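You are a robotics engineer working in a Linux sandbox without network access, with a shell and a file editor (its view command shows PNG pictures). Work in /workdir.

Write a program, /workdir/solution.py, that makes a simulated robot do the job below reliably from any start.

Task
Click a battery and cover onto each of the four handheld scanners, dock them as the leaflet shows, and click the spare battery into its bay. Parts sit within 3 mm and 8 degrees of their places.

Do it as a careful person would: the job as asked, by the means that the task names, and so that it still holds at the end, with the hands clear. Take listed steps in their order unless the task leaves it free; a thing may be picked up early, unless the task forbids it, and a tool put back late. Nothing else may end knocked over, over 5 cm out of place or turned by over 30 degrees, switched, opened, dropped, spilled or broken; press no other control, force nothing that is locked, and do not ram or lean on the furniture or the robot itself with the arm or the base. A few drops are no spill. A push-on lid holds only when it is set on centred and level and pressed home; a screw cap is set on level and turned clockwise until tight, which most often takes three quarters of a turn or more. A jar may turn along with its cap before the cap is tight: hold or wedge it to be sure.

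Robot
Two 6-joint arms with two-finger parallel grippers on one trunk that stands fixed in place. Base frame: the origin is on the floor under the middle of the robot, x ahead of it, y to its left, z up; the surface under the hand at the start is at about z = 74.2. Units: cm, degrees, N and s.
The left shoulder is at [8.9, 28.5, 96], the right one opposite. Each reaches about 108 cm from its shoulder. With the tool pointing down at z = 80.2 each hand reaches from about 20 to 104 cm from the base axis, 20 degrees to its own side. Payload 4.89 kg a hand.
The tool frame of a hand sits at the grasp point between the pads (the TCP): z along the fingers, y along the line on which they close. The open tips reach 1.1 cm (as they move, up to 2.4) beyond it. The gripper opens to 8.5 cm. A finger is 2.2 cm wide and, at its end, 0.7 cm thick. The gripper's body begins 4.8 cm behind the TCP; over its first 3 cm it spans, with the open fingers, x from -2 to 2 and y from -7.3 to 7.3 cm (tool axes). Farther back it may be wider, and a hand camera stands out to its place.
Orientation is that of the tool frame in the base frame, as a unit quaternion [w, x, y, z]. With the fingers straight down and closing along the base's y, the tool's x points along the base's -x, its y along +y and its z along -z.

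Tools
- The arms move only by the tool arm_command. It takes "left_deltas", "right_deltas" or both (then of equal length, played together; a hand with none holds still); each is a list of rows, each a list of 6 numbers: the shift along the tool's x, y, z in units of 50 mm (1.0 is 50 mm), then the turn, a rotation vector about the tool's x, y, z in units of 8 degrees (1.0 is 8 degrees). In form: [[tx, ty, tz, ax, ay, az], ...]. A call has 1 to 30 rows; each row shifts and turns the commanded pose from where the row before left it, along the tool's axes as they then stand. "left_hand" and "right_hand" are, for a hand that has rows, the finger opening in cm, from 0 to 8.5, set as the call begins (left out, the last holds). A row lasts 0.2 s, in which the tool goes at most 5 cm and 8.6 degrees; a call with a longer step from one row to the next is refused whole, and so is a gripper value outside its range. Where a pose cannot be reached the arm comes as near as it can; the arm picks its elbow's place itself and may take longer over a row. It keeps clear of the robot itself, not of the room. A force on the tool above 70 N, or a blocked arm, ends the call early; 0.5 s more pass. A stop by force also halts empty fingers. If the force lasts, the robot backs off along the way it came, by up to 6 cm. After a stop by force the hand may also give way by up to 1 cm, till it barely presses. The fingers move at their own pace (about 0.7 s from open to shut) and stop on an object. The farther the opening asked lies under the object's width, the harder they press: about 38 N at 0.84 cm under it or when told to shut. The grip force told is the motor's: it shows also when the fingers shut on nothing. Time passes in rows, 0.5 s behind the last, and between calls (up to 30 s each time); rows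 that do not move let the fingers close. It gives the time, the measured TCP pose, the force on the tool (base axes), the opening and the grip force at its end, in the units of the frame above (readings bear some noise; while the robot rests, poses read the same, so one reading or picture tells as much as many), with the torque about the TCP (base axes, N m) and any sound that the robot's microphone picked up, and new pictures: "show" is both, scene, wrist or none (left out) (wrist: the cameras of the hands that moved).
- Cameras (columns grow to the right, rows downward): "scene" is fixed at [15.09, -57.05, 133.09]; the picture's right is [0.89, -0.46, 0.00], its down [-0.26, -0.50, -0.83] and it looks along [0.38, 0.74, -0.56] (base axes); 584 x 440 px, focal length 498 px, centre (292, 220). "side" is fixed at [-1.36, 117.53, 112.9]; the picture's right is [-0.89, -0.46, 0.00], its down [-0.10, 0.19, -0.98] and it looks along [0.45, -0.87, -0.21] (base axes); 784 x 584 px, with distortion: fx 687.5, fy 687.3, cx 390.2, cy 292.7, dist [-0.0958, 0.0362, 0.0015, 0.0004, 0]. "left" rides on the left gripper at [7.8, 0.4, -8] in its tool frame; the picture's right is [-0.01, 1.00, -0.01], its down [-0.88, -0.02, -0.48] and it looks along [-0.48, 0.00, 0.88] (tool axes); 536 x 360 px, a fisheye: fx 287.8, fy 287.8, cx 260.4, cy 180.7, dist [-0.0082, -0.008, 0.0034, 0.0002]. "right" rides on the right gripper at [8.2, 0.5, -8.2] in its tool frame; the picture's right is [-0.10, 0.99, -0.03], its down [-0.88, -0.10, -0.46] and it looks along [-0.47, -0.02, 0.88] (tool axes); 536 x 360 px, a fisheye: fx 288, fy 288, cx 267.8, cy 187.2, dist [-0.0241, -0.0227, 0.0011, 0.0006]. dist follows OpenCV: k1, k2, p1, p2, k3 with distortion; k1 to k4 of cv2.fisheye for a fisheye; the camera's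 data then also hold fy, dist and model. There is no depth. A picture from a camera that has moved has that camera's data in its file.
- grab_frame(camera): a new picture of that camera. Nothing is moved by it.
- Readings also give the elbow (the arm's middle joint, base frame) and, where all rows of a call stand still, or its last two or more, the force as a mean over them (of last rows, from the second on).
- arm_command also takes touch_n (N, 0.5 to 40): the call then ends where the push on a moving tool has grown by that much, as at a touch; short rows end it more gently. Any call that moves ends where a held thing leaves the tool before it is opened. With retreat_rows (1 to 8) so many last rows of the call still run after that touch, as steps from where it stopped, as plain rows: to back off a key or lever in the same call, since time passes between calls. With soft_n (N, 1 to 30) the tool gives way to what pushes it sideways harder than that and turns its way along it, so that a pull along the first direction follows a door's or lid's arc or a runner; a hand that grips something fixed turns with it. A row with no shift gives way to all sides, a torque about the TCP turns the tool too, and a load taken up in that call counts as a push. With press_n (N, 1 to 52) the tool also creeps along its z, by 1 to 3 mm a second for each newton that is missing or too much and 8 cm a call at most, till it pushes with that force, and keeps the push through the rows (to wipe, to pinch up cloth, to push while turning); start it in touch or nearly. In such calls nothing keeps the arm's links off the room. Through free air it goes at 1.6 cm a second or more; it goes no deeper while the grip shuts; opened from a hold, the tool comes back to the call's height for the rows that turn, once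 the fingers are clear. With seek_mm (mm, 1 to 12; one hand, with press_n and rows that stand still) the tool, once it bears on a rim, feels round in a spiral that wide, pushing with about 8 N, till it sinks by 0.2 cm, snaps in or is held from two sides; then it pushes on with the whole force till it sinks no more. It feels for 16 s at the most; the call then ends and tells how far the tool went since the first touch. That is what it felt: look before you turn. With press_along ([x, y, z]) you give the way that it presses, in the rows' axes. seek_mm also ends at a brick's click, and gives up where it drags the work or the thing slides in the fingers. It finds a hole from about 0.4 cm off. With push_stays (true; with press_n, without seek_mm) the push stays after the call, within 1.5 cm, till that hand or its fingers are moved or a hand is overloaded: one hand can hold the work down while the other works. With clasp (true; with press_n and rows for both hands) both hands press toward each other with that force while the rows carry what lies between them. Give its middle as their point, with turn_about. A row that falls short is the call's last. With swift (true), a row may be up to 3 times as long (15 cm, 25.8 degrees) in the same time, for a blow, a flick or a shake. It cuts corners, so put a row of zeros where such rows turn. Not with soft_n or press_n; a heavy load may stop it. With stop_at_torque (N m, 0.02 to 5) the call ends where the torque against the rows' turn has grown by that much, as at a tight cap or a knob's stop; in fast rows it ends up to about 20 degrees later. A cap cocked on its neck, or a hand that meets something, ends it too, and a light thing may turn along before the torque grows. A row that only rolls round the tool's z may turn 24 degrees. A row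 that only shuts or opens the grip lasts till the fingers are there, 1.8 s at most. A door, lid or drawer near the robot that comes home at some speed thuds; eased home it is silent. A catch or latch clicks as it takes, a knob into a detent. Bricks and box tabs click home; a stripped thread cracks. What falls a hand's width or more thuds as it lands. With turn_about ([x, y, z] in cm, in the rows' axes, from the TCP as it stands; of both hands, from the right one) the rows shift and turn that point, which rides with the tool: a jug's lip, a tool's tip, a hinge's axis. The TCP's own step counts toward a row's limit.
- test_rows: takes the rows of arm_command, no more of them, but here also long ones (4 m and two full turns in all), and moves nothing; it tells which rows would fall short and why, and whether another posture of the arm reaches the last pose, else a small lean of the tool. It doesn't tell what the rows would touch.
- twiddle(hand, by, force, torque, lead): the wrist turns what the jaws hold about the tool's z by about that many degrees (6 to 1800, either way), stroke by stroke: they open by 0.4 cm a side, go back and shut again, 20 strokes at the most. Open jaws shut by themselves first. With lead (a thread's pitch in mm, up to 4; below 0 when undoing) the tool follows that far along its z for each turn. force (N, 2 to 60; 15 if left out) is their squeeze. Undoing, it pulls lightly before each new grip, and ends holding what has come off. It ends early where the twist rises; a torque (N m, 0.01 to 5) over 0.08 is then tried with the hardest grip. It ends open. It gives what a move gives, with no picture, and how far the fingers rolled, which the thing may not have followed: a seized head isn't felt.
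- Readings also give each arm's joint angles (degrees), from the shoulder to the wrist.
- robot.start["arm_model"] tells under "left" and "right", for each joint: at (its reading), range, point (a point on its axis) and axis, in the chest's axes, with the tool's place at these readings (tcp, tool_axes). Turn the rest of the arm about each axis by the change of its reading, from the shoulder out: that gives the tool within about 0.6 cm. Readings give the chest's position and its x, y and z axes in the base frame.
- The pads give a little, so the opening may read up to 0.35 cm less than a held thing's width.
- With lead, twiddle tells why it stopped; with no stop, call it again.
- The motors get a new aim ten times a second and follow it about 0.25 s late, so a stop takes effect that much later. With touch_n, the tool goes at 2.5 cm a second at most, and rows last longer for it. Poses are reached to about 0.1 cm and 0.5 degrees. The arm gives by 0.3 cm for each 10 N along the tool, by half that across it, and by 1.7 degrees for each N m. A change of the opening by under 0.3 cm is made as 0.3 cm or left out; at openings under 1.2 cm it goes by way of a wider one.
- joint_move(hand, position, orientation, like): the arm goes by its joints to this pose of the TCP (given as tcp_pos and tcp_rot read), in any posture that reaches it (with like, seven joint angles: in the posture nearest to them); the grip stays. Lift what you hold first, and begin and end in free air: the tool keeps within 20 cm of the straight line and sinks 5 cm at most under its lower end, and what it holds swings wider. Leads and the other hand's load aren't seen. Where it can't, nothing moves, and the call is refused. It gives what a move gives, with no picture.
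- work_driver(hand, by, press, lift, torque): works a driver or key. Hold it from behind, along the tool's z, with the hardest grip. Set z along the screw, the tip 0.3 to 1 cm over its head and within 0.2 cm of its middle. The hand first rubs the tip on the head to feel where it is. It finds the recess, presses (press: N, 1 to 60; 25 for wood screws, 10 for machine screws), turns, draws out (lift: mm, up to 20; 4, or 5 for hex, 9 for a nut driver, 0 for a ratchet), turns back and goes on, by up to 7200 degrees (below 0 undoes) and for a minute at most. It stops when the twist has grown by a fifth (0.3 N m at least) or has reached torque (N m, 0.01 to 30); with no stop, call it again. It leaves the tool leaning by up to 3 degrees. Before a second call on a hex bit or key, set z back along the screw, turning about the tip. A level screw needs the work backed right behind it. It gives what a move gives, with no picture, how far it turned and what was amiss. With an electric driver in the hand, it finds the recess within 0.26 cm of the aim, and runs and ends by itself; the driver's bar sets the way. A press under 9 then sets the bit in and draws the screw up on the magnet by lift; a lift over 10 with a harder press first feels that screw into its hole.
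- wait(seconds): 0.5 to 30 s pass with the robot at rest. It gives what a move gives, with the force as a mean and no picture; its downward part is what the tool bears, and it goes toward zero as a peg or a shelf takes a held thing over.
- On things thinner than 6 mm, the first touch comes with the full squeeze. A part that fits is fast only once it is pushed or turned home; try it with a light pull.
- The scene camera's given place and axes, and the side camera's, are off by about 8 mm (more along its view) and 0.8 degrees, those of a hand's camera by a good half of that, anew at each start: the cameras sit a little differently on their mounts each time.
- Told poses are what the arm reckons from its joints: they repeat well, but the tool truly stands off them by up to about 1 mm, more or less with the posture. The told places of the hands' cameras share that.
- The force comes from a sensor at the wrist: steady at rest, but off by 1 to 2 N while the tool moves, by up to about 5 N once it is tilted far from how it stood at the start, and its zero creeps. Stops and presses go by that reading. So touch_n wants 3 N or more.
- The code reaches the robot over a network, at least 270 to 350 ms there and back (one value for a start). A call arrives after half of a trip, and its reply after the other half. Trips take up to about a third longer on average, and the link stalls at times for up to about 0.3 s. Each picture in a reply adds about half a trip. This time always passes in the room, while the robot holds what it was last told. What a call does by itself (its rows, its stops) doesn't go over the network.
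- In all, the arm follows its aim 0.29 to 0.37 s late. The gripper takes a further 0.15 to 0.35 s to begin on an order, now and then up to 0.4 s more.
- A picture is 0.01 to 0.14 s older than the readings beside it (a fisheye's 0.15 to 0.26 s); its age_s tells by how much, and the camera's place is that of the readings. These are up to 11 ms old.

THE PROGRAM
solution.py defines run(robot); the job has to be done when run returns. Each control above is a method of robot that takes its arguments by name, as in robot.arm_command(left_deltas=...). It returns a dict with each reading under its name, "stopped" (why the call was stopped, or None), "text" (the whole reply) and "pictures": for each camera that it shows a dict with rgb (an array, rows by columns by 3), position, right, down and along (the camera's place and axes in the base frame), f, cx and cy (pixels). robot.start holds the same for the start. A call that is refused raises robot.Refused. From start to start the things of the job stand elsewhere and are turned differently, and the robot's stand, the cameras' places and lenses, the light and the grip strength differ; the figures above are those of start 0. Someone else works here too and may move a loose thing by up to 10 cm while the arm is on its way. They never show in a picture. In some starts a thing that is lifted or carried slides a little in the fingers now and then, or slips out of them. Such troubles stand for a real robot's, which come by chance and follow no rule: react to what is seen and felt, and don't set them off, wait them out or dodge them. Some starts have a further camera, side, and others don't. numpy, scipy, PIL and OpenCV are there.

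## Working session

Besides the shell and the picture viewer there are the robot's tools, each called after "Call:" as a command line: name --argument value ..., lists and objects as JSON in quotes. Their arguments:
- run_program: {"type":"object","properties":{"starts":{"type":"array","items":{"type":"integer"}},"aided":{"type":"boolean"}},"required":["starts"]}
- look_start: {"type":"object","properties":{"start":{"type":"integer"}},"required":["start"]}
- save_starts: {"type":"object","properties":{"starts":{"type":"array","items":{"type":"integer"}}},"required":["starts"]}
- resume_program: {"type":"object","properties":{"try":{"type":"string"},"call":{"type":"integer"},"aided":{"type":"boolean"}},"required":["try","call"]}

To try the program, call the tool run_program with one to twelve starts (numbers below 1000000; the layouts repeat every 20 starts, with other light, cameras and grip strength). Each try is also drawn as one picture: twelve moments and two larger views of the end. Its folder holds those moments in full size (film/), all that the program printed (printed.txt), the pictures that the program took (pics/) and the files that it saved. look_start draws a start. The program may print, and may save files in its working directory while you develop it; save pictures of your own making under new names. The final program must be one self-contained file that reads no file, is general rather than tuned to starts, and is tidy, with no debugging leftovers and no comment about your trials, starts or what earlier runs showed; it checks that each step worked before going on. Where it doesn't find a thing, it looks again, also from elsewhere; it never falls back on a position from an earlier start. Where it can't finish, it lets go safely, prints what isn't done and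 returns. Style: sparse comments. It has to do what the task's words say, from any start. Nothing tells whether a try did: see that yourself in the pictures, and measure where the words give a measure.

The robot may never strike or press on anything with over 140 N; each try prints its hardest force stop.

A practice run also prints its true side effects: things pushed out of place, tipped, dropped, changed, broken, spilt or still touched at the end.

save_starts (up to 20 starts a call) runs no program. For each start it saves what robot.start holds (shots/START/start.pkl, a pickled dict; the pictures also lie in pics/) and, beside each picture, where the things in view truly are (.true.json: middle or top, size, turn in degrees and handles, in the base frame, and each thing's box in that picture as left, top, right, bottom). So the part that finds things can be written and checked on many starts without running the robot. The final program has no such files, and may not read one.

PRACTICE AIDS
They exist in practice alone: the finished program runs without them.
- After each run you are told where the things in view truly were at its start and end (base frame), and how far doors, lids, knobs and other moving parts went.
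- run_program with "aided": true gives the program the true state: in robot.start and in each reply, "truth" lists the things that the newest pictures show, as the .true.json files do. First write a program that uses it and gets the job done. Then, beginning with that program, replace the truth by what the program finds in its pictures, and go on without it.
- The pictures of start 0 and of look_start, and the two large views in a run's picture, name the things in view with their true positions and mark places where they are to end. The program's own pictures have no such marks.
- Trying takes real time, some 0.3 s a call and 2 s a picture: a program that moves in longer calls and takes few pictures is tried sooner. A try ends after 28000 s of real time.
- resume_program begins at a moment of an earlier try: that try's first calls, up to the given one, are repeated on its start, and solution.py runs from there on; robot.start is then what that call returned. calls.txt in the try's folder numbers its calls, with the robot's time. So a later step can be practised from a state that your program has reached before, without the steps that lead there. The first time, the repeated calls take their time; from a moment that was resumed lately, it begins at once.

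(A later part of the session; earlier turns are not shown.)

```bash
cd /workdir/dev && cat src/5_job.py
```

```text
# ---------------------------------------------------------------- the job

STANDOFF = 6.0
HOVER = 3.8
FLIPS = (frame(), frame(yaw=180))
FITTED = {SCANNER: LOADED, LOADED: COVERED, DOCK: STOCKED}
TAKES = {SCANNER: BATTERY, LOADED: COVER, DOCK: BATTERY}


def bay(target):
    return target.pose @ (SPARE_BAY if target.shape is DOCK else SCANNER_BAY)


def handing(grip, dockings, pocket=None):
    """The cheapest of the other hand's dockings that can follow on a grip, if possible into this pocket."""
    return cheapest((cost + NEVER * (not compatible(grip, end_grip)) + 100 * (pocket not in (None, k)), k, end_grip)
                    for cost, k, end_grip in dockings)


def vantage(point, distance, yaw, pitch, loaded=False):
    """The tool pose from which its camera sees a point past the fingers and what they hold."""
    off_axis = np.radians(8 if loaded else 22)
    behind = frame(distance * np.sin(off_axis) - 8, 0, 8 - distance * np.cos(off_axis))
    return frame(*point, yaw) @ DOWN @ frame(pitch=pitch) @ behind


class Job:
    def __init__(self, robot):
        self.hands = [Hand(robot, "left"), Hand(robot, "right")]
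        self.middle = np.mean([hand.pose[1, 3] for hand in self.hands])
        self.scene = Scene()
        self.surveyed = False
        self.rounds = 0

    # getting about

    def other(self, hand):
        return self.hands[hand is self.hands[0]]

    def airspace(self, hand):
        other = self.other(hand)
        return Space(self.scene, balls=other.balls(other.pose[None], other.outline())[0], floor=FLOOR - 1.6)

    def travel(self, hand, goal, opening=None, alone=True):
        other = self.other(hand)
        if alone and apart(other.pose, other.park) > 2:
            self.travel(other, other.park, alone=False)
        hand.move(*hand.route(goal, self.airspace(hand), opening), opening=opening)

    def strain(self, hand, poses, local, space, margin=0.0):
        """The cost of working at some poses: it grows near the end of the reach and near other things."""
        poses = np.array(poses)
        leeway = hand.leeway(poses).min()
        if leeway < 0.7:
            return NEVER
        clearance = space.clearance(hand.balls(poses, local)).min() - margin
        return NEVER if clearance < -0.2 else max(0, 3 - leeway) + 8 * max(0, 0.7 - clearance)

    def back_off(self, hand):
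        if self.airspace(hand).clearance(hand.balls(hand.pose[None], hand.outline()))[0] < 0.5:
            away = lifted(hand.pose, 5) if hand.load else hand.pose @ frame(z=-STANDOFF)
            hand.move(hand.raised(away, 0))

    # looking

    def glance(self, point, distance, angles, hands=None):
        """A view of a point, from the first of the (turn, pitch) angles that a hand can take."""
        hands = hands or [hand for hand in self.hands if hand.load] or self.hands
        space = Space(self.scene, floor=FLOOR - 1.6)
        for (turn, pitch), hand in itertools.product(angles, sorted(hands, key=lambda h: norm(point - h.base))):
            bearing = np.degrees(np.arctan2(*(point - hand.base)[1::-1])) + 12 * hand.side
            pose = vantage(point, distance, bearing + turn, pitch, hand.load)
            opening = None if hand.load else 8.5
            if self.strain(hand, [pose], hand.outline(opening), space, margin=1.5) < NEVER:
                self.travel(hand, pose, opening)
                return [hand.look()]
        return []

    def inspect(self, point, distance, turn=0):
        return self.glance(point, distance, [(turn + t, p) for p in (15, 0, -15) for t in (0, 70, -70, 140)])

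    def circle(self, point, distance):
        """A view of a point from above, and slanting ones from three sides."""
        views = self.inspect(point, distance) or self.inspect(point, distance + 9)
        for turn in (-120, 0, 120):
            angles = [(turn + t, -12) for t in (0, 30, -30)] + [(turn + t, 50) for t in (180, 150, 210)]
            views += self.glance(point, distance, angles) or self.glance(point, distance + 9, angles)
        return views

    def overview(self):
        """Pictures of the whole bench, each time from somewhere else."""
        x, spread = ((70, 0), (60, 7), (76, -6))[self.rounds % 3]
        self.rounds += 1
        views = []
        for hand in self.hands:
            for y in (35 + spread, 13 + spread):
                pose = vantage((x, self.middle + hand.side * y, self.scene.bench), 43.3, 90 * hand.side, 15)
                self.travel(hand, hand.raised(pose, 0))
                views.append(hand.look())
        return views

    def survey(self):
        """Find all the things, map the bench and calibrate the hands' cameras."""
        scene = self.scene = Scene()
        views, close = [], []
        while scene.lacks(SCANNER) or scene.lacks(BATTERY):
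            if len(views) == 12:
                raise Trouble("four scanners and five batteries are not all in sight")
            views += self.overview()
            for shape in (SCANNER, BATTERY):
                scene.discover(views[-4:], shape)
        for hand in self.hands[::-1]:
            for turn, pitch in ((0, 25), (-100, 0), (100, 0), (0, -15)):
                angles = [(turn * share, pitch - less) for share in (1, 0.7) for less in (0, 10, 20)]
                close += self.glance(scene.centre + (3, 8 * hand.side, 0), 29, angles, [hand])
        calibrate(views + close, scene)
        scene.discover(views + close, DOCK)
        calibrate(views + close, scene)
        if scene.lacks(DOCK) or not scene.confirm(scene.dock, close):
            raise Trouble("the dock is not in sight")
        for _ in range(3):
            scene.ground = Ground(views, scene)
            self.find_covers(views[-4:])
            if not scene.lacks(COVER):
                scene.ground, self.surveyed = Ground(views, scene), True
                return
            views += self.overview()
        raise Trouble("not all four covers are in sight")

    def find_covers(self, views):
        """Covers are as dark as tape, crate and shadows, so a doubtful one gets a closer look."""
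        scene, tried = self.scene, []
        for merit, pose in scene.search(views, COVER):
            if not scene.lacks(COVER):
                break
            if not scene.has_room(COVER, pose) or any(apart(pose, other) < 3 for other in tried):
                continue
            tried.append(pose)
            if merit < 0.75:
                found = scene.search(self.inspect(pose[:3, 3], 21), COVER, pose[:2, 3], 8)
                merit, pose = found[0] if found else (0, None)
            if merit > 0.5:
                scene.things.append(Thing(COVER, pose))

    def locate(self, thing, view):
        """Refit a thing that is about to be touched; tells how far it is from where it was thought to be."""
        before = thing.pose
        if not self.scene.confirm(thing, [view]) and not self.scene.find(thing, [view], 13):
            thing.lost = True
            raise Trouble(f"a {thing.shape.name} is no longer in its place")
        return apart(before, thing.pose) + norm(turn_between(before, thing.pose)) / 8

    def hunt(self, thing):
        """Look for a lost thing round its last place, then all over the bench."""
        scene, point, tried = self.scene, np.r_[thing.pose[:2, 3], self.scene.bench], []
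        for turn, radius in ((0, 22), (80, 22), (-80, 22), (None, None)):
            views = self.inspect(point, 32 + abs(turn) / 12, turn) if radius else self.overview()
            scene.review(views)
            if not thing.astray and scene.find(thing, views, radius):
                return
            for lead in leads(views, scene, thing, radius)[:2] if thing is not scene.dock else ():
                if all(norm(lead - other) > 4 for other in tried):
                    tried.append(lead)
                    close = self.circle(lead, 18 + thing.shape.size[1] / 2)
                    scene.review(close)
                    if close and trace(close, scene, thing, lead):
                        return
        raise Trouble(f"a {thing.shape.name} is nowhere to be seen")

    def check_grip(self, hand, view):
        """See how the load really sits in the fingers."""
        thing, grip = hand.load, hand.grip
        placed = self.scene.blockers(thing, thing.shape, thing.pose)
        near, far = (fit([view], thing.shape, thing.pose, grip.free, slack, placed) for slack in ((0.4, 4), (1.5, 20)))
        pose, support, _ = far if far[1] > near[1] + 0.04 else near
        if support < 0.55:
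            raise Trouble(f"cannot make out how the {thing.shape.name} sits in the {hand.name} hand")
        hand.hold(thing, Grip(inv(pose) @ hand.pose, grip.width, grip.play))

    # weighing the ways to do a step

    def pick_cost(self, hand, thing, grip, space):
        tool = thing.pose @ grip.tool
        poses = [tool, tool @ frame(z=-STANDOFF / 2), tool @ frame(z=-STANDOFF), lifted(tool, STANDOFF)]
        return (grip.cost + self.strain(hand, poses, outline(grip.opening), space) + 0.02 * apart(tool, hand.park)
                + 2 * sum(apart(tool, other) < 0.5 and norm(turn_between(tool, other)) < 10 for other in thing.tried))

    def pick_costs(self, thing, extra=()):
        space = Space(self.scene, thing, extra=extra)
        return {(hand, grip): lean_cost(grip.tool) + self.pick_cost(hand, thing, grip, space)
                for hand, grip in itertools.product(self.hands, GRIPS[thing.shape.kind])}

    def seat_cost(self, hand, shape, grip, seat, space):
        tool = seat @ grip.tool
        return self.strain(hand, [tool, lifted(tool, HOVER + 0.7)], outline(grip.width + 1, shape, grip), space)

    def bay_cost(self, hand, shape, grip, target, space):
        return cheapest((self.seat_cost(hand, shape, grip, bay(target) @ flip, space), flip) for flip in FLIPS)

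    def ghosts(self):
        """The scanners as they will stand in the dock."""
        return [(self.scene.dock.pose @ seat, COVERED.blocks) for seat in DOCKED]

    def pairings(self, kind, targets):
        """For each target a part, with the hand and grip for it, such that the whole costs least."""
        parts, table = self.scene.all(kind), {}
        picks = {(part, late): self.pick_costs(part, self.ghosts() if late else ())
                 for part in parts for late in {target.shape is DOCK for target in targets}}
        for target in targets:
            late = target.shape is DOCK
            space = Space(self.scene, target, extra=self.ghosts() if late else ())
            seats = {(hand, grip): self.bay_cost(hand, kind, grip, target, space)[0]
                     for hand, grip in itertools.product(self.hands, GRIPS[kind])}
            for part in parts:
                cost, hand, grip = cheapest((picks[part, late][way] + seats[way], *way) for way in seats)
                cost = min(cost, NEVER) + 0.03 * apart(part.pose, target.pose)
                awkward = target if min(seats.values()) >= NEVER else part
                table[part, target] = (cost, part, target, hand, grip, awkward)
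        rows, columns = linear_sum_assignment([[table[part, target][0] for target in targets] for part in parts])
        return [table[parts[row], targets[column]] for row, column in zip(rows, columns)]

    def dockings(self, hand, grips):
        """What it costs the hand to dock a scanner, as (cost, pocket, grip) for all free pockets."""
        scene = self.scene
        space, taken = Space(scene, scene.dock, *(t for t in scene.things if t.astray)), {t.pocket for t in scene.things}
        return [(grip.cost + self.seat_cost(hand, COVERED, grip, scene.dock.pose @ seat, space), k, grip)
                for grip in grips for k, seat in enumerate(DOCKED) if k not in taken]

    def meeting(self, giver, grip, end_grip):
        """The cost and the pose of a scanner in the air where one hand can pass it to the other."""
        taker, scene = self.other(giver), self.scene
        a, b = grip.tool[:3, 2], end_grip.tool[:3, 2]
        basis = np.eye(4)
        basis[:3, :3] = unit(a - b), np.cross(unit(a + b), unit(a - b)), unit(a + b)
        along = apply(inv(scene.ground.front), scene.dock.pose[:3, 3])[0]
        space, options = Space(scene, floor=FLOOR - 1.6), []
        held, empty = outline(grip.width, COVERED, grip), outline(8)
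        for aside, depth, height, swing in itertools.product((0, -12, 12, -24, 24), (15, 10), (11.5, 16), (0, -20, 20)):
            point = apply(scene.ground.front, (along + aside, depth, height))
            pose = frame(*point, swing - 90 * giver.side, roll=180) @ basis
            give, take = pose @ grip.tool, pose @ end_grip.tool
            cost = abs(aside) / 12 + (15 - depth) / 3 + (height - 11.5) / 2 + abs(swing) / 20
            cost += self.strain(giver, [give, give @ frame(z=-8)], held, space, margin=1.0)
            cost += self.strain(taker, [take, take @ frame(z=-8)], empty, space, margin=1.0)
            options.append((cost, pose))
            if cost < 0.5:
                break
        return cheapest(options)

    # the steps

    def close_on(self, hand, thing, grip):
        """From the standoff, slide the open fingers round a thing and shut them."""
        tool = thing.pose @ grip.tool
        standoff = tool @ frame(z=-STANDOFF)
        thing.tried.append(tool)
        hand.move(standoff)
        if not hand.move(tool, touch=6):
            hand.fingers(0)
            if abs(hand.opening - grip.width) < 0.4:
                return
            hand.fingers(grip.opening)
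        hand.move(standoff)
        thing.lost = not thing.held
        thing.astray = thing.lost and (thing.astray or len(thing.tried) > 1)
        raise Trouble(f"the {hand.name} hand missed the {thing.shape.name}")

    def pick(self, hand, thing, grip):
        self.travel(hand, thing.pose @ grip.tool @ frame(z=-STANDOFF), grip.opening)
        if not thing.astray and self.locate(thing, hand.look()) > 1.2:
            return
        self.close_on(hand, thing, grip)
        hand.hold(thing, grip)
        thing.pressed = thing.astray = False
        hand.move(lifted(hand.pose, STANDOFF), step=2.0)

    def let_go(self, hand, rise):
        opening = hand.grip.width + 1
        hand.forget_load()
        hand.fingers(min(opening, 8.5))
        hand.move(lifted(hand.pose, rise), step=2.0)

    def set_down(self, hand):
        """Lay the load on a free spot of the bench that both arms reach well, and no earlier try was made at."""
        scene, thing, grip = self.scene, hand.load, hand.grip
        ground, space = scene.ground, Space(scene)
        awkward, tool = laying(thing.shape, grip)
        points = ground.grid[::3, ::3].reshape(-1, 3)
        points = points[ground.at(ground.room, points) > 4]
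        points = points[space.solids.distance(points) > 3.5]
        reach = np.max([norm(points - h.base, axis=1) for h in self.hands], 0)
        rim = apply(tool @ inv(grip.tool), thing.shape.skin(2.5)[0])
        options = []
        for k, yaw in itertools.product(np.argsort(reach)[:500], range(0, 360, 30)):
            spot = frame(*points[k], yaw)
            around = apply(spot, rim)
            room = min(space.solids.distance(around).min(), ground.at(ground.room, around).min())
            if room > 1.5 and len(options) < 600:
                cost = self.seat_cost(hand, thing.shape, grip, spot @ tool @ inv(grip.tool), space)
                if cost < NEVER:
                    cost += 3 * sum(apart(spot, other) < 5 for other in thing.tried)
                    options.append((cost + 0.15 * max(reach[k], 78) + 2 * max(0, 4 - room), spot @ tool))
        if not options:
            raise Trouble(f"no free spot for the {thing.shape.name}")
        tool = cheapest(options)[1]
        self.travel(hand, lifted(tool, STANDOFF))
        if not hand.move(lifted(tool, 0.6), step=1.0, touch=6):
            hand.move(lifted(tool, -1.5), step=0.1, touch=4)
        thing.lost = thing.astray = awkward > 2 or abs(hand.pose[2, 3] - tool[2, 3]) > 0.35
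        self.let_go(hand, STANDOFF)

    def retrieve(self, thing):
        """Pick up a thing that lies askew, on its side or upside down, by the grip that gets it furthest."""
        space, shape, options = Space(self.scene, thing), thing.shape, []
        dockings = {hand: self.dockings(hand, END_GRIPS) if shape is COVERED else [] for hand in self.hands}
        body = Solids([(thing.pose, shape.blocks)])
        for grip in [*all_grips(shape.kind), *END_GRIPS * (shape is COVERED)]:
            tool, balls = thing.pose @ grip.tool, outline(grip.opening)
            if (tool[2, 2] > -0.45 or min(underside(tool, balls), underside(tool, outline(grip.width))) < self.scene.bench + 0.15
                    or (body.distance(apply(tool, balls[:, :3])) - balls[:, 3]).min() < 0.3):
                continue
            for hand in self.hands:
                onward = [laying(shape, grip)[0] + 4 * (shape is COVERED or not grip.from_top)]
                if shape is COVERED:
                    onward += [handing(grip, dockings[self.other(hand)])[0]]
                    onward += [cost for cost, _, end_grip in dockings[hand] if end_grip is grip]
                options.append((min(onward) + 0.15 * lean_cost(tool) + self.pick_cost(hand, thing, grip, space), hand, grip))
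        cost, hand, grip = cheapest(options + [(NEVER, None, None)])
        if cost >= NEVER:
            thing.lost = True
            raise Trouble(f"no hand can take the {shape.name} as it lies")
        self.pick(hand, thing, grip)

    def relocate(self, thing):
        cost, (hand, grip) = cheapest((cost, way) for way, cost in self.pick_costs(thing).items())
        if cost >= NEVER:
            raise Trouble(f"no hand can take a {thing.shape.name} where it lies")
        self.pick(hand, thing, grip)
        if hand.load:
            self.set_down(hand)

    def fetch(self, kind, targets):
        """Pick up the part for one of the targets."""
        spare = [self.scene.dock] if kind is BATTERY and self.scene.dock not in targets else []
        cost, part, target, hand, grip, awkward = cheapest(
            pairing for pairing in self.pairings(kind, targets + spare) if pairing[2] in targets)
        if cost >= NEVER:
            return self.relocate(awkward)
        self.pick(hand, part, grip)
        if hand.load:
            self.insert(hand, [target])

    def insert(self, hand, targets):
        """Click the part in the hand into the bay of one of the targets."""
        scene, part = self.scene, hand.load
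        cost, flip, target = cheapest((*self.bay_cost(hand, part.shape, hand.grip, t, Space(scene, t)), t)
                                      for t in targets)
        if cost >= NEVER or not hand.grip.from_top:
            return self.set_down(hand)
        self.travel(hand, lifted(bay(target) @ flip @ hand.grip.tool, HOVER))
        view, grip = hand.look(), hand.grip
        self.check_grip(hand, view)
        if self.locate(target, view) > 1.2 or apart(grip.tool, hand.grip.tool) > 1 or not hand.grip.from_top:
            return
        tool = bay(target) @ flip @ hand.grip.tool
        hand.clicked = False
        hand.move(lifted(tool, 1.9 if part.shape is COVER else 1.0), step=1.0, touch=6)
        if hand.move(lifted(tool, -0.6), step=0.3, touch=6) and hand.pose[2, 3] < tool[2, 3] + 0.6:
            hand.push(tool[2, 3] - 0.25)
        if not hand.clicked and abs(hand.pose[2, 3] - tool[2, 3] + 0.1) > 0.35:
            hand.move(lifted(tool, HOVER), step=1.0)
            target.lost = True
            raise Trouble(f"the {part.shape.name} does not go into its bay")
        self.let_go(hand, HOVER)
        part.pose = bay(target)
        self.conclude(hand, part, target)

    def conclude(self, hand, part, target):
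        """Book a part that has clicked, and see that it sits in its place."""
        if hand.clicked:
            self.scene.things.remove(part)
            target.shape = FITTED[target.shape]
        for scanner in self.scene.riders(target):
            scanner.upright, scanner.tried = False, []
        view = hand.look()
        self.locate(target, view)
        if not hand.clicked:
            self.locate(part, view)

    def press_home(self, part, target):
        """Press on a part that lies loose in its bay with shut fingers."""
        space, top = Space(self.scene, part, target), lifted(part.pose, part.shape.size[2])
        options = []
        for hand, yaw, lean in itertools.product(self.hands, range(0, 360, 45), (0, 15, -15)):
            tool = top @ frame(yaw=yaw) @ DOWN @ frame(pitch=lean) @ frame(z=-tip_depth(0))
            cost = self.strain(hand, [tool, lifted(tool, HOVER)], outline(0), space)
            options.append((cost + abs(lean) / 4 + 0.02 * apart(tool, hand.pose), hand, tool))
        cost, hand, tool = cheapest(options)
        part.pressed = True
        if cost >= NEVER:
            return
        self.travel(hand, lifted(tool, HOVER), 0.0)
        hand.clicked = False
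        if hand.move(lifted(tool, -0.6), step=0.4, touch=6):
            hand.push(tool[2, 3] - 0.5)
        hand.move(lifted(tool, HOVER + 2), step=2.0, opening=8.0)
        self.conclude(hand, part, target)

    def fetch_scanner(self, scanners):
        """Pick up the scanner that is hardest to get at once others stand in the dock, and pass it on."""
        dockings = {hand: self.dockings(self.other(hand), END_GRIPS) for hand in self.hands}
        free, table = sorted({k for _, k, _ in dockings[self.hands[0]]}), {}
        for scanner in scanners:
            picks = self.pick_costs(scanner)
            for k in free:
                cost, *way = cheapest((cost + handing(grip, dockings[hand], k)[0], hand, grip)
                                      for (hand, grip), cost in picks.items())
                table[scanner, k] = (min(cost, NEVER), scanner, k, *way)
        rows, columns = linear_sum_assignment([[table[scanner, k][0] for k in free] for scanner in scanners])
        plans = [table[scanners[row], free[column]] for row, column in zip(rows, columns)]

        def urgency(plan):
            later = self.pick_costs(plan[1], self.ghosts())[plan[3], plan[4]]
            return later - self.pick_costs(plan[1])[plan[3], plan[4]] > 2

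        cost, scanner, k, hand, grip = min(plans, key=lambda plan: (not urgency(plan), plan[0]))
        if cost >= NEVER:
            return self.relocate(scanner)
        self.pick(hand, scanner, grip)
        if hand.load:
            self.pass_on(hand, k)

    def pass_on(self, giver, pocket=None):
        """The other hand takes the scanner by its top end, and docks it."""
        taker, scanner = self.other(giver), giver.load
        cost, pocket, end_grip = handing(giver.grip, self.dockings(taker, END_GRIPS), pocket)
        strain, pose = self.meeting(giver, giver.grip, end_grip)
        if cost + strain >= NEVER:
            return self.set_down(giver)
        self.travel(giver, pose @ giver.grip.tool)
        self.travel(taker, scanner.pose @ end_grip.tool @ frame(z=-8), 8.0, alone=False)
        self.check_grip(giver, giver.look())
        self.close_on(taker, scanner, end_grip)
        giver.forget_load()
        taker.hold(scanner, end_grip)
        giver.fingers(8.0)
        giver.move(giver.pose @ frame(z=-8))
        self.dock(taker, pocket)

    def dock(self, hand, pocket=None):
        scene, scanner = self.scene, hand.load
        cost, pocket = cheapest((cost + 100 * (k != pocket), k) for cost, k, _ in self.dockings(hand, [hand.grip]))
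        if cost >= NEVER:
            return self.set_down(hand)
        self.travel(hand, lifted(scene.dock.pose @ DOCKED[pocket] @ hand.grip.tool, HOVER + 0.7))
        view, grip = hand.look(), hand.grip
        self.check_grip(hand, view)
        if self.locate(scene.dock, view) > 1.2 or norm(turn_between(grip.tool, hand.grip.tool)) > 4:
            return
        tool = scene.dock.pose @ DOCKED[pocket] @ frame(z=-0.05) @ hand.grip.tool
        hand.move(lifted(tool, 3.8), step=1.0)
        if not hand.move(lifted(tool, 0.4), step=0.5, touch=8):
            hand.move(lifted(tool, -0.6), step=0.1, touch=4)
        if hand.pose[2, 3] - tool[2, 3] > 0.7:
            hand.move(lifted(tool, HOVER + 0.7), step=1.0)
            raise Trouble("the scanner did not go down into its pocket")
        self.let_go(hand, HOVER + 0.7)
        scanner.pocket, scanner.tried = pocket, []
        scene.put(scene.dock, scene.dock.pose)

    def straighten(self, scanner):
        """See that a docked scanner stands upright.

        Its battery may tip it against the pocket's back wall. Rocking it forward with a fingertip
        levers its foot up to that wall, where it has no room to lean.
        """
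        scene = self.scene

        def at(prod, back, up):
            return scanner.pose @ frame(0, up, back) @ prod.tool

        space = Space(scene, scanner)
        cost, hand, prod = cheapest(
            (prod.cost + 0.02 * apart(scanner.pose, hand.pose)
             + self.strain(hand, [at(prod, 1.7, 2.5), at(prod, -1.5, 0)], outline(0), space), hand, prod)
            for hand in self.hands for prod in PRODS)
        self.travel(hand, at(prod, -2, 2.5), 0.0)
        view = hand.look()
        self.locate(scene.dock, view)
        seat = scanner.pose
        pose, support, _ = fit([view], COVERED, seat, (2, 3, 0, 1, 5), (0.7, 6), scene.blockers(scanner, COVERED, seat))
        if support < 0.5:
            scanner.pocket, scanner.lost, scanner.astray = None, True, True
            raise Trouble("a scanner is not in its pocket")
        scanner.upright = turn_between(seat, pose)[0] < 1.0 or len(scanner.tried) > 2
        if not scanner.upright:
            scanner.tried.append(at(prod, 0, 0))
            hand.move(at(prod, 1.7, 2.5))
            if not hand.move(at(prod, 1.7, 0), touch=5):
                hand.move(at(prod, -1.5, 0), step=0.2, touch=4)
                hand.move(at(prod, 0.5, 0), step=0.1)
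            hand.move(lifted(hand.pose, 2.5))

    def step(self):
        """Do the next thing; True when nothing is left."""
        scene = self.scene
        if not self.surveyed:
            return self.survey()
        for thing in scene.things:
            if thing.lost:
                return self.hunt(thing)
        hand = next((hand for hand in self.hands if hand.load), None)
        lying = [t for t in scene.all(SCANNER) if t.pocket is None]
        shape = next((s for s in (SCANNER, LOADED, COVERED) if any(t.shape is s for t in lying)), scene.dock.shape)
        targets = [t for t in lying + [scene.dock] if t.shape is shape]
        astray = [t for t in scene.things if t.astray]
        if hand and hand.fumbles < 2 and not astray:
            if hand.load.shape is TAKES.get(shape):
                return self.insert(hand, targets)
            if hand.load.shape is shape is COVERED:
                return self.dock(hand) if hand.grip.by_end else self.pass_on(hand)
        if hand:
            return self.set_down(hand)
        for part, target in itertools.product(scene.all(TAKES.get(shape)), targets):
            if (apart(part.pose, bay(target)) < 0.4 and askew(part.pose, target.pose) < 6
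                    and part.pose[2, 2] > 0.99 and not part.pressed):
                return self.press_home(part, target)
        if astray:
            return self.retrieve(max(astray, key=lambda t: t.pose[2, 3]))
        unchecked = [t for t in scene.all(SCANNER) if not t.upright]
        if unchecked and not lying:
            return self.straighten(min(unchecked, key=lambda t: t.pocket))
        if shape is COVERED:
            cost, spare, *_ = self.pairings(BATTERY, [scene.dock])[0]
            return self.relocate(spare) if cost >= NEVER else self.fetch_scanner(targets)
        return shape is STOCKED or self.fetch(TAKES[shape], targets)

    def undone(self):
        """What is left to do, in words."""
        if not self.surveyed:
            return ["everything"]
        scanners = self.scene.all(SCANNER)
        counts = {"batteries to fit": sum(t.shape is SCANNER for t in scanners),
                  "covers to fit": sum(t.shape is not COVERED for t in scanners),
                  "scanners to dock": sum(t.pocket is None for t in scanners),
                  "scanners to check in the dock": sum(not t.upright for t in scanners),
                  "spare battery to stow": int(self.scene.dock.shape is DOCK)}
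        return [f"{count} {what}" for what, count in counts.items() if count]

    def work(self):
        """Take step after step until the job is done, or no longer gets on."""
        attempts = collections.Counter()
        while attempts[str(self.undone())] < 40:
            attempts[str(self.undone())] += 1
            try:
                if self.step():
                    return
            except Trouble as trouble:
                print(trouble)
                attempts[str(self.undone())] += 2
                for hand in self.hands:
                    hand.fumbles += bool(hand.load)
                    self.attempt(self.back_off, hand)

    def attempt(self, action, *arguments):
        try:
            action(*arguments)
        except Trouble as trouble:
            print(trouble)

    def withdraw(self):
        """Put down whatever is still held, and bring both hands clear."""
        for hand in self.hands:
            if hand.load:
                self.attempt(self.set_down, hand)
        for hand in self.hands:
            self.attempt(self.travel, hand, hand.park, None, False)


def run(robot):
    job = Job(robot)
    job.work()
    job.withdraw()
    print("not done: " + ", ".join(job.undone()) if job.undone() else "done")
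```

```bash
cd /workdir/dev && cat src/2_vision.py src/3_scene.py
```

```text
# ---------------------------------------------------------------- seeing

FLAT = (0, 1, 5)


def camera_pose(picture):
    u, _, v = np.linalg.svd(np.column_stack([picture[k] for k in ("right", "down", "along")]))
    pose = frame(*picture["position"])
    pose[:3, :3] = u @ v
    return pose


class View:
    """One picture of a hand's fisheye camera."""

    def __init__(self, picture, hand, tool, opening):
        self.hand, self.tool, self.opening = hand, tool, opening
        self.load = [(hand.load.pose, hand.load.shape.blocks)] if hand.load else []
        self.image = cv2.GaussianBlur(np.asarray(picture["rgb"], np.float32), (0, 0), 0.7)
        self.told = camera_pose(picture)
        self.focal = np.array([picture["f"], picture.get("fy", picture["f"])])
        self.centre = np.array([picture["cx"], picture["cy"]])
        self.lens = [*picture["dist"][3::-1], 1.0]

    @property
    def pose(self):
        return self.told @ twist(self.hand.mount_error)

    def pixels(self, q):
        r = np.hypot(q[..., 0], q[..., 1]) + 1e-9
        angle = np.arctan2(r, q[..., 2])
        return q[..., :2] * (angle * np.polyval(self.lens, angle ** 2) / r)[..., None] * self.focal + self.centre

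    def project(self, points):
        return self.pixels(apply(inv(self.pose), points))

    def frames(self, points, border=4):
        q = apply(inv(self.pose), points)
        uv = self.pixels(q)
        limit = np.array(self.image.shape[1::-1]) - border
        return ((uv > border) & (uv < limit)).all(-1) & (unit(q)[..., 2] > 0.62)

    def sample(self, uv):
        uv = uv.astype(np.float32)
        return cv2.remap(self.image, uv[..., 0], uv[..., 1], cv2.INTER_LINEAR, borderMode=cv2.BORDER_REPLICATE)

    def solids(self, placed=()):
        return Solids([(self.tool, gripper_blocks(self.opening)), *placed])

    def colours(self, grid, placed=()):
        """The colours at a grid of points, and where they can be seen."""
        seen = self.frames(grid)
        coarse = grid[::3, ::3]
        hidden = self.solids([*placed, *self.load]).hide(self.pose[:3, 3], coarse.reshape(-1, 3)).reshape(coarse.shape[:2])
        hidden = cv2.dilate(hidden.astype(np.uint8), np.ones((2, 2))).repeat(3, 0).repeat(3, 1)
        return self.sample(self.project(grid)), seen & (hidden[:grid.shape[0], :grid.shape[1]] == 0)


class Edges:
    """The edges of a shape that a view ought to show, and the picture's response across them."""

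    def __init__(self, view, shape, pose, solids, reach):
        marks = np.array(shape.marks)
        points, along, face, out, tint = (marks[:, k:k + 3] for k in range(0, 15, 3))
        weight, detail, radius, line = marks[:, 15:].T
        self.view, self.pose = view, pose
        camera = inv(view.pose) @ pose
        eye = inv(camera)[:3, 3]
        sight = unit(eye - points)
        across = unit(np.cross(along, sight))
        outline = radius >= 0
        if pose[2, 2] < 1 - 1e-9:
            weight = np.where(outline, 0.8, weight)
        across *= np.sign((across * (out + face * outline[:, None])).sum(1))[:, None]
        points = points + across * np.maximum(radius, 0)[:, None]
        facing, beside = (sight * face).sum(1), (sight * out).sum(1)
        scale = view.focal[0] / norm(eye - points, axis=1)
        keep = np.where(outline, facing * beside < 0, facing > 0.25)
        keep &= detail * scale * np.where(outline, 1, abs((across * out).sum(1))) > 2.6
        total = weight[keep].sum()
        world = apply(pose, points)
        keep &= view.frames(world) & ~solids.hide(view.pose[:3, 3], world)
        self.shown = weight[keep].sum() / max(total, 1e-6)
        self.points, self.weight, self.line = points[keep], weight[keep], line[keep] > 0
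        if keep.sum() < 8:
            self.shown = 0.0
            return
        self.scale, self.detail = np.median(scale[keep]), (detail * scale)[keep]

        def shift(step):
            return (view.pixels(apply(camera, self.points + 1e-3 * step)) - self.uv) / 1e-3

        self.uv = view.pixels(apply(camera, self.points))
        tangent = unit(shift(along[keep]))
        self.normal = tangent[:, ::-1] * (1, -1)
        self.normal *= np.sign((self.normal * shift(across[keep])).sum(1))[:, None]
        motions = [*AXES, *(np.cross(axis, self.points) for axis in AXES)]
        self.slopes = np.column_stack([(shift(m) * self.normal).sum(1) for m in motions])
        self.reach = int(reach * self.scale) + 5
        steps = np.arange(-self.reach - 2, self.reach + 3)[None, :, None] * self.normal[:, None] + self.uv[:, None]
        colour = sum(view.sample(steps + k * tangent[:, None]) for k in (-1.5, 0, 1.5)) / 3
        level = (colour * tint[keep][:, None]).sum(2)
        fall = (level[:, 1:-3] - level[:, 3:-1]) / 2
        ridge = (2 * level[:, 2:-2] - level[:, :-4] - level[:, 4:]) / 4
        self.response = np.where(self.line[:, None], ridge, fall)

    def best_step(self, free, spans):
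        """Exhaustive search for the small motion that lays the edges on the picture's."""
        slopes = self.slopes[:, free]
        counts = np.clip(spans * np.percentile(abs(slopes), 85, axis=0) / 1.5, 1, 14).astype(int) + 1
        steps = np.array(list(itertools.product(*(np.linspace(-s, s, 2 * n + 1) for s, n in zip(spans, counts)))))
        merit = np.maximum(self.response, 0)
        merit = cv2.GaussianBlur(merit / (merit + 10), (5, 1), 0.8)
        index = np.clip(np.rint(steps @ slopes.T).astype(int) + self.reach, 0, 2 * self.reach)
        return steps[np.argmax(merit[np.arange(len(merit)), index] @ self.weight)]

    def offsets(self, within):
        """For each mark, the distance (px) to the picture's edge; NaN where there is none."""
        r = self.response
        peak = (r[:, 1:-1] >= r[:, :-2]) & (r[:, 1:-1] > r[:, 2:])
        place = np.arange(1 - self.reach, self.reach)
        merit = np.where(peak & (abs(place) <= within), r[:, 1:-1], 0)
        k = merit.argmax(1)
        a, b, c = (r[np.arange(len(r)), k + i] for i in range(3))
        strong = (merit.max(1) > 2.5) & (b > 0.4 * r[:, self.reach - 4:self.reach + 5].max(1))
        strong &= within <= np.maximum(self.detail, 4)
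        return np.where(strong, place[k] + 0.5 * (a - c) / np.minimum(a - 2 * b + c, -1e-6), np.nan)


def edges_in(views, shape, pose, placed, reach=0.0):
    found = (Edges(view, shape, pose, view.solids(placed), reach) for view in views)
    return [edges for edges in found if edges.shown > 0]


def refine(views, shape, pose, free, spans, placed, windows):
    """Draw a pose onto the edges that lie within ever narrower windows (px).

    Returns the pose, the share of edges that agree with it, and those edges.
    """
    for within in windows:
        found = edges_in(views, shape, pose, placed, max(within - 4, 0) / 6)
        if not found:
            return pose, 0.0, found
        offset = np.concatenate([e.offsets(within) for e in found])
        slopes = np.vstack([e.slopes[:, free] for e in found])
        weight = np.concatenate([e.weight for e in found])
        hit, offset, step = np.isfinite(offset), np.nan_to_num(offset), np.zeros(len(free))
        for _ in range(5):
            w = weight * hit / (1 + ((offset - slopes @ step) / max(0.8, within / 2 - 1.2)) ** 2)
            step = np.linalg.solve(slopes.T * w @ slopes + np.diag(0.3 / spans ** 2), slopes.T @ (w * offset))
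        pose = pose @ twist(step @ np.eye(6)[free])
    tolerance = np.concatenate([np.full(len(e.weight), 0.8 + 0.03 * e.scale) for e in found])
    agree = hit & (abs(offset - slopes @ step) < tolerance)
    return pose, weight[agree].sum() / weight.sum(), found


def fit(views, shape, pose, free=FLAT, slack=(1.0, 8.0), placed=()):
    """Refine a pose, after searching its first three `free` motions within `slack` (cm, degrees).

    Returns the pose, the share of edges that agree with it, and the share that is in sight.
    """
    free = list(free)
    spans = np.array([slack[0] if k < 3 else np.radians(slack[1]) for k in free])
    reach = 1.5 * slack[0] + np.radians(slack[1]) * shape.size.max() / 2
    for share in (1.0, 0.25):
        found = edges_in(views, shape, pose, placed, share * reach)
        if found:
            step = max(found, key=lambda e: e.shown * e.scale).best_step(free[:3], share * spans[:3])
            pose = pose @ twist(step @ np.eye(6)[free[:3]])
    pose, support, found = refine(views, shape, pose, free, spans, placed, (4, 3, 2, 2)[len(free) == 3:])
    return pose, support, max((e.shown for e in found), default=0.0)


def level_grid(centre, radius, scale, z):
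    steps = np.arange(-int(radius * scale), int(radius * scale) + 1) / scale
    x, y = np.meshgrid(centre[0] + steps, centre[1] + steps)
    return np.dstack([x, y, np.full_like(x, z)])


def spot(view, shape, bench, centre, radius):
    """Rough poses at which the picture, seen from above, is like the shape lying on the bench."""
    scale, turn, surround, floor, guesses = {
        DOCK: (1.5, 4, 0.0, 0.35, 2), SCANNER: (2, 10, -0.2, 0.55, 1),
        BATTERY: (3.5, 12, 0.3, 0.5, 1), COVER: (2, 12, 0.0, 0.45, 24)}[shape.kind]
    grid = level_grid(centre, radius, scale, bench + 0.85 * shape.size[2])
    colour, seen = view.colours(grid)
    if seen.sum() < 50:
        return []
    level = (colour @ shape.tint).astype(np.float32)
    level[~seen] = np.median(level[seen])
    grain = 5 * (np.indices(level.shape).sum(0) % 2 * 2 - 1).astype(np.float32)
    template = shape.template(scale, surround)
    middle, found = len(grid) // 2, []
    for yaw in range(0, 180 if shape.symmetric else 360, turn):
        warp = cv2.getRotationMatrix2D((middle, middle), yaw, 1)
        turned = cv2.warpAffine(level, warp, level.shape, borderMode=cv2.BORDER_REPLICATE)
        match = cv2.matchTemplate(turned + grain, template, cv2.TM_CCOEFF_NORMED)
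        for v, u in np.argwhere((match > floor) & (match == cv2.dilate(match, np.ones((5, 5))))):
            x, y = (np.array([u, v]) + np.array(template.shape[::-1]) // 2 - middle) / scale
            found.append((match[v, u], frame(*centre[:2], bench, yaw) @ frame(x, y)))
    kept = []
    for likeness, pose in sorted(found, key=lambda f: -f[0]):
        rivals = [other for _, other in kept if apart(pose, other) < 0.7 * shape.size[:2].min()]
        if len(rivals) < guesses and all(askew(pose, other) > 6 or apart(pose, other) > 1.2 for other in rivals):
            kept.append((likeness, pose))
    return kept


def calibrate(views, scene):
    """Adjust the cameras' mounts, the bench's height and the things' places until all views agree."""
    things, hands = scene.things, list({view.hand.name: view.hand for view in views}.values())
    count = 6 * len(hands) + 1 + 3 * len(things)
    for slack in ((1.8, 5), (0.6, 2), (0.3, 1), (0.3, 1)):
        rows, misses, weights = [], [], []
        for view, (k, thing) in itertools.product(views, enumerate(things)):
            placed = [(t.pose, t.shape.core if t is thing else t.shape.blocks) for t in things]
            pose, support, shown = fit([view], thing.shape, thing.pose, slack=slack, placed=placed)
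            if support < 0.55 or shown < 0.35:
                continue
            edges = Edges(view, thing.shape, pose, view.solids(placed), 0)
            if edges.shown == 0:
                continue
            offset, camera, gap = edges.offsets(2), inv(pose) @ view.pose, inv(pose) @ thing.pose
            turn, first = camera[:3, :3], 6 * hands.index(view.hand)
            carried = np.block([[turn, np.cross(camera[:3, 3], turn.T).T], [np.zeros((3, 3)), turn]])
            row = np.zeros((len(offset), count))
            row[:, first:first + 6] = -edges.slopes @ carried
            row[:, -1] = edges.slopes[:, 2]
            row[:, 6 * len(hands) + 3 * k + np.arange(3)] = edges.slopes[:, FLAT]
            rows.append(row)
            gap = np.r_[gap[:3, 3], np.radians(turn_between(np.eye(4), gap))]
            misses.append(np.nan_to_num(offset) - edges.slopes @ gap)
            weights.append(edges.weight * np.isfinite(offset))
        if not rows:
            raise Trouble("nothing to calibrate the cameras on")
        rows, misses, weights = np.vstack(rows), np.concatenate(misses), np.concatenate(weights)
        prior = np.r_[np.tile([4, 4, 4, 1e4, 1e4, 1e4], len(hands)), np.ones(count - 6 * len(hands))]
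        w = weights
        for _ in range(8):
            step = np.linalg.solve(rows.T * w @ rows + np.diag(prior), rows.T @ (w * misses))
            w = weights / (1 + ((misses - rows @ step) / 0.7) ** 2)
        for k, hand in enumerate(hands):
            hand.mount_error = hand.mount_error + step[6 * k:6 * k + 6]
        for thing, (x, y, yaw) in zip(things, step[6 * len(hands):-1].reshape(-1, 3)):
            thing.pose = thing.pose @ frame(x, y, step[-1], np.degrees(yaw))
        scene.bench += step[-1]
    scene.calibrated = True


# ---------------------------------------------------------------- the bench and what is on it

BENCH_GUESS = 74.2
LEAFLET_WIDTH = 42.0


class Thing:
    def __init__(self, shape, pose):
        self.shape, self.pose = shape, pose
        self.pocket = None
        self.held = self.lost = self.astray = self.pressed = self.upright = False
        self.tried = []


def against_bench(colour, bench_colour):
    """Brightness, blueness and redness of colours, relative to the bench's own."""
    red, green, blue = np.moveaxis(np.log(colour / bench_colour + 0.08), -1, 0)
    return colour @ BRIGHT / (bench_colour @ BRIGHT), blue - (red + green) / 2, red - green


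class Ground:
    """A map of the bench top: where it is bare, and what else stands on it."""

    SCALE, RADIUS = 2, 64

    def __init__(self, views, scene):
        self.z = scene.bench
        self.grid = level_grid(scene.centre + (18, 0, 0), self.RADIUS, self.SCALE, self.z)
        placed = scene.placed()
        gap = Solids(placed).distance(self.grid.reshape(-1, 3) + 0.5 * UP).reshape(self.grid.shape[:2])
        between = (gap > 1.5) & (gap < 5)
        bare, known, low = (np.zeros(gap.shape, bool) for _ in range(3))
        for view in views:
            colour, seen = view.colours(self.grid, placed)
            if (seen & between).sum() < 200:
                continue
            reference = np.median(colour[seen & between], 0)
            bright, blue, red = against_bench(cv2.GaussianBlur(colour, (0, 0), 0.8), reference)
            bare |= seen & (np.hypot(blue, red) < 0.07) & (bright > 0.35)
            known |= seen
            steep = unit(view.pose[:3, 3] - self.grid)[..., 2] > 0.8
            low |= view.colours(self.grid)[1] & steep & (against_bench(colour, reference)[2] > 0.4)
        self.bare = self.opened(bare, 1.0)
        self.front = self.front_edge()
        depth = apply(inv(self.front), self.grid)[..., 1]
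        self.leaflet = self.find_leaflet(np.where(self.bare, 1, -1) * known)
        local = apply(inv(self.leaflet), self.grid)
        leaflet = (abs(local[..., 0]) < LEAFLET_WIDTH / 2 + 1) & (local[..., 1] > -1)
        foreign = ~self.bare & (gap > np.where(known, 0.8, 3.0)) & (depth > 1) & ~leaflet
        tall = self.opened(foreign, 7.5)
        low = self.opened(foreign, 3.6) | low & (gap > 0.4) & (depth > 0) & ~leaflet
        self.clutter = [(self.distance_to(tall), 8.5), (self.distance_to(low), 1.3)]
        self.room = self.distance_to(tall | low | leaflet | (depth < 0))
        self.plain = ~(foreign | leaflet) & (depth > 0.5)
        self.fixtures = [
            (self.leaflet @ frame(roll=-30), [(np.array([0, 1, 15.0]), np.array([21.5, 1, 15.3]))]),
            (self.leaflet, [(np.array([0, 15, z / 2]), np.array([21.5, 15 - 0.6 * z, z / 2])) for z in (7, 14, 21)]),
            (self.front, [(np.array([0, np.percentile(depth[self.bare], 99.8) + 12, 0]), np.array([200, 10, 200]))])]

    def opened(self, mask, width):
        size = int(width * self.SCALE) // 2 * 2 + 1
        disc = cv2.getStructuringElement(cv2.MORPH_ELLIPSE, (size, size))
        return cv2.morphologyEx(mask.astype(np.uint8), cv2.MORPH_OPEN, disc) > 0

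    def distance_to(self, mask):
        outside, inside = (cv2.distanceTransform(m.astype(np.uint8), cv2.DIST_L2, 5) for m in (~mask, mask))
        return np.clip(outside - inside, -100, 100) / self.SCALE - 0.5 / self.SCALE

    def at(self, layer, points):
        index = np.rint((np.asarray(points)[..., :2] - self.grid[0, 0, :2]) * self.SCALE).astype(int)
        index = np.clip(index, 0, len(self.grid) - 1)
        return layer[index[..., 1], index[..., 0]]

    def front_edge(self):
        """A frame on the bench's near edge, with y pointing across the bench."""
        points = self.grid[self.opened(self.bare, 2.5)]
        best = []
        for yaw in np.arange(-130, -49.0):
            local = apply(frame(yaw=-yaw), points)
            edge = np.percentile(local[:, 1], 0.2)
            spread = np.unique(np.rint(local[abs(local[:, 1] - edge) < 0.8, 0]))
            best.append((len(spread), yaw, edge))
        _, yaw, edge = max(best)
        return frame(z=self.z, yaw=yaw) @ frame(y=edge - 0.5)

    def find_leaflet(self, evidence):
        """The leaflet's foot: a wide patch that is not bench, with bench before and beside it."""
        s, middle, best = self.SCALE, len(self.grid) // 2, []
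        template = np.ones((11 * s + 1, int((LEAFLET_WIDTH + 6) * s) + 1), np.float32)
        template[3 * s:, 3 * s:-3 * s] = -0.6
        for yaw in heading(self.front) + np.arange(-30, 31, 1.5):
            warp = cv2.getRotationMatrix2D((middle, middle), yaw, 1)
            turned = cv2.warpAffine(evidence.astype(np.float32), warp, evidence.shape)
            _, merit, _, (u, v) = cv2.minMaxLoc(cv2.matchTemplate(turned, template, cv2.TM_CCORR))
            best.append((merit, yaw, (u + template.shape[1] // 2 - middle) / s, (v - 0.5 - middle) / s + 3))
        _, yaw, x, y = max(best)
        return frame(*self.grid[middle, middle], yaw) @ frame(x, y)

    def distance(self, points):
        heights = points[:, 2] - self.z
        return np.min([np.maximum(self.at(layer, points), heights - top) for layer, top in self.clutter], 0)


class Scene:
    def __init__(self):
        self.things, self.ground = [], None
        self.bench, self.calibrated = BENCH_GUESS, False

    @property
    def dock(self):
        return self.all(DOCK)[0]

    @property
    def centre(self):
        return np.median([t.pose[:3, 3] for t in self.all(SCANNER)], 0)

    def all(self, kind):
        return [t for t in self.things if t.shape.kind is kind]

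    def lacks(self, kind):
        return len(self.all(kind)) < WANTED[kind]

    def placed(self, *without):
        return [(t.pose, t.shape.blocks) for t in self.things if not t.lost and t not in without]

    def riders(self, thing):
        return [t for t in self.things if t.pocket is not None and thing is self.dock]

    def blockers(self, thing=None, shape=None, pose=None):
        """All that may stand between a camera and a thing of this shape and pose, what it carries included."""
        riders = self.riders(thing)
        own = [(pose, shape.core)] + [(pose @ DOCKED[t.pocket], t.shape.blocks) for t in riders] if shape else []
        return self.placed(thing, *riders) + own + (self.ground.fixtures[:2] if self.ground else [])

    def has_room(self, shape, pose, thing=None):
        inner = apply(pose, [(x, y, 0.5) for x in (-0.3, 0, 0.3) for y in (-0.3, 0, 0.3)] * shape.size)
        if self.ground and self.ground.at(self.ground.room, pose[:3, 3]) < -3.5:
            return False
        others = self.placed(thing, *self.riders(thing))
        return not others or Solids(others).distance(inner).min() > 0

    def darkness(self, view, pose):
        """How fully this is a dark thing with bench round it (0 to 1), and no print, tape or shadow."""
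        free = self.ground.grid[::4, ::4][self.ground.bare[::4, ::4]]
        free = free[view.frames(free)]
        free = free[~view.solids(self.blockers()).hide(view.pose[:3, 3], free)]
        if len(free) < 20:
            return 0.0
        reference = np.median(view.sample(view.project(free)[None])[0], 0)
        angles = np.linspace(0, 2 * np.pi, 48, endpoint=False)
        ring = np.column_stack([np.cos(angles), np.sin(angles), 0 * angles])
        ring /= abs(ring).max(1, keepdims=True)
        points = np.stack([ring * (2.1, 3.1, 0) + 1.7 * UP, ring * (3.9, 4.9, 0) + 0.8 * UP])
        bright, blue, red = against_bench(view.sample(view.project(apply(pose, points))), reference)
        benchlike = (np.hypot(blue[1], red[1]) < 0.11) & (bright[1] > 0.4)
        if benchlike.mean() < 0.25:
            return 0.0
        around = np.median(bright[1][benchlike])
        return np.mean(bright[0] < min(0.7 * around, (around + np.median(bright[0])) / 2)) ** 3

    def search(self, views, shape, centre=None, radius=48, thing=None):
        """Poses, best first, at which the views show a shape where no other thing is known to be."""
        found = []
        for view in views:
            middle = view.pose[:2, 3] if centre is None else centre
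            for likeness, rough in spot(view, shape, self.bench, middle, radius):
                if not self.has_room(shape, rough, thing):
                    continue
                for yaw in (0,) if shape.symmetric else (0, 180):
                    turned = rough @ frame(yaw=yaw)
                    placed = self.blockers(thing, shape, turned)
                    pose, support, shown = fit([view], shape, turned, FLAT, (1.7 if shape is COVER else 1, 8), placed)
                    if support < 0.5 or shown < 0.55:
                        continue
                    if self.calibrated and len(views) > 1:
                        pose, support, _ = fit(views, shape, pose, slack=(0.3, 2), placed=placed)
                    if shape is COVER:
                        support *= self.darkness(view, pose)
                    if support > 0.4:
                        found.append((support * (likeness * shown) ** 0.5, pose))
        return sorted(found, key=lambda f: -f[0])

    def discover(self, views, shape):
        for merit, pose in self.search(views, shape):
            if self.lacks(shape) and self.has_room(shape, pose):
                self.things.append(Thing(shape, pose))

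    def put(self, thing, pose):
        thing.pose, thing.lost = pose, False
        for scanner in self.riders(thing):
            scanner.pose = pose @ DOCKED[scanner.pocket]

    def confirm(self, thing, views):
        """Refit a thing near its known place; False if the views do not show it there."""
        placed = self.blockers(thing, thing.shape, thing.pose)
        pose, support, shown = fit(views, thing.shape, thing.pose, slack=(0.7, 5), placed=placed)
        if support > 0.6 and shown > 0.1:
            self.put(thing, pose)
            return True
        return False

    def review(self, views):
        """Refit the things on the bench that are well in sight."""
        for thing in self.things:
            seeing = [view for view in views if view.frames(thing.pose[:3, 3], 60)]
            if seeing and thing.pocket is None and not (thing.lost or thing.held or thing.astray):
                self.confirm(thing, seeing)

    def find(self, thing, views, radius=None):
        """Search for a thing round its last place, or everywhere."""
        where = (thing.pose[:2, 3], radius + thing.shape.size.max() / 2) if radius else ()
        for merit, pose in self.search(views, thing.shape, *where, thing=thing)[:1]:
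            if merit > 0.45:
                self.put(thing, pose)
                return True
        return False
```

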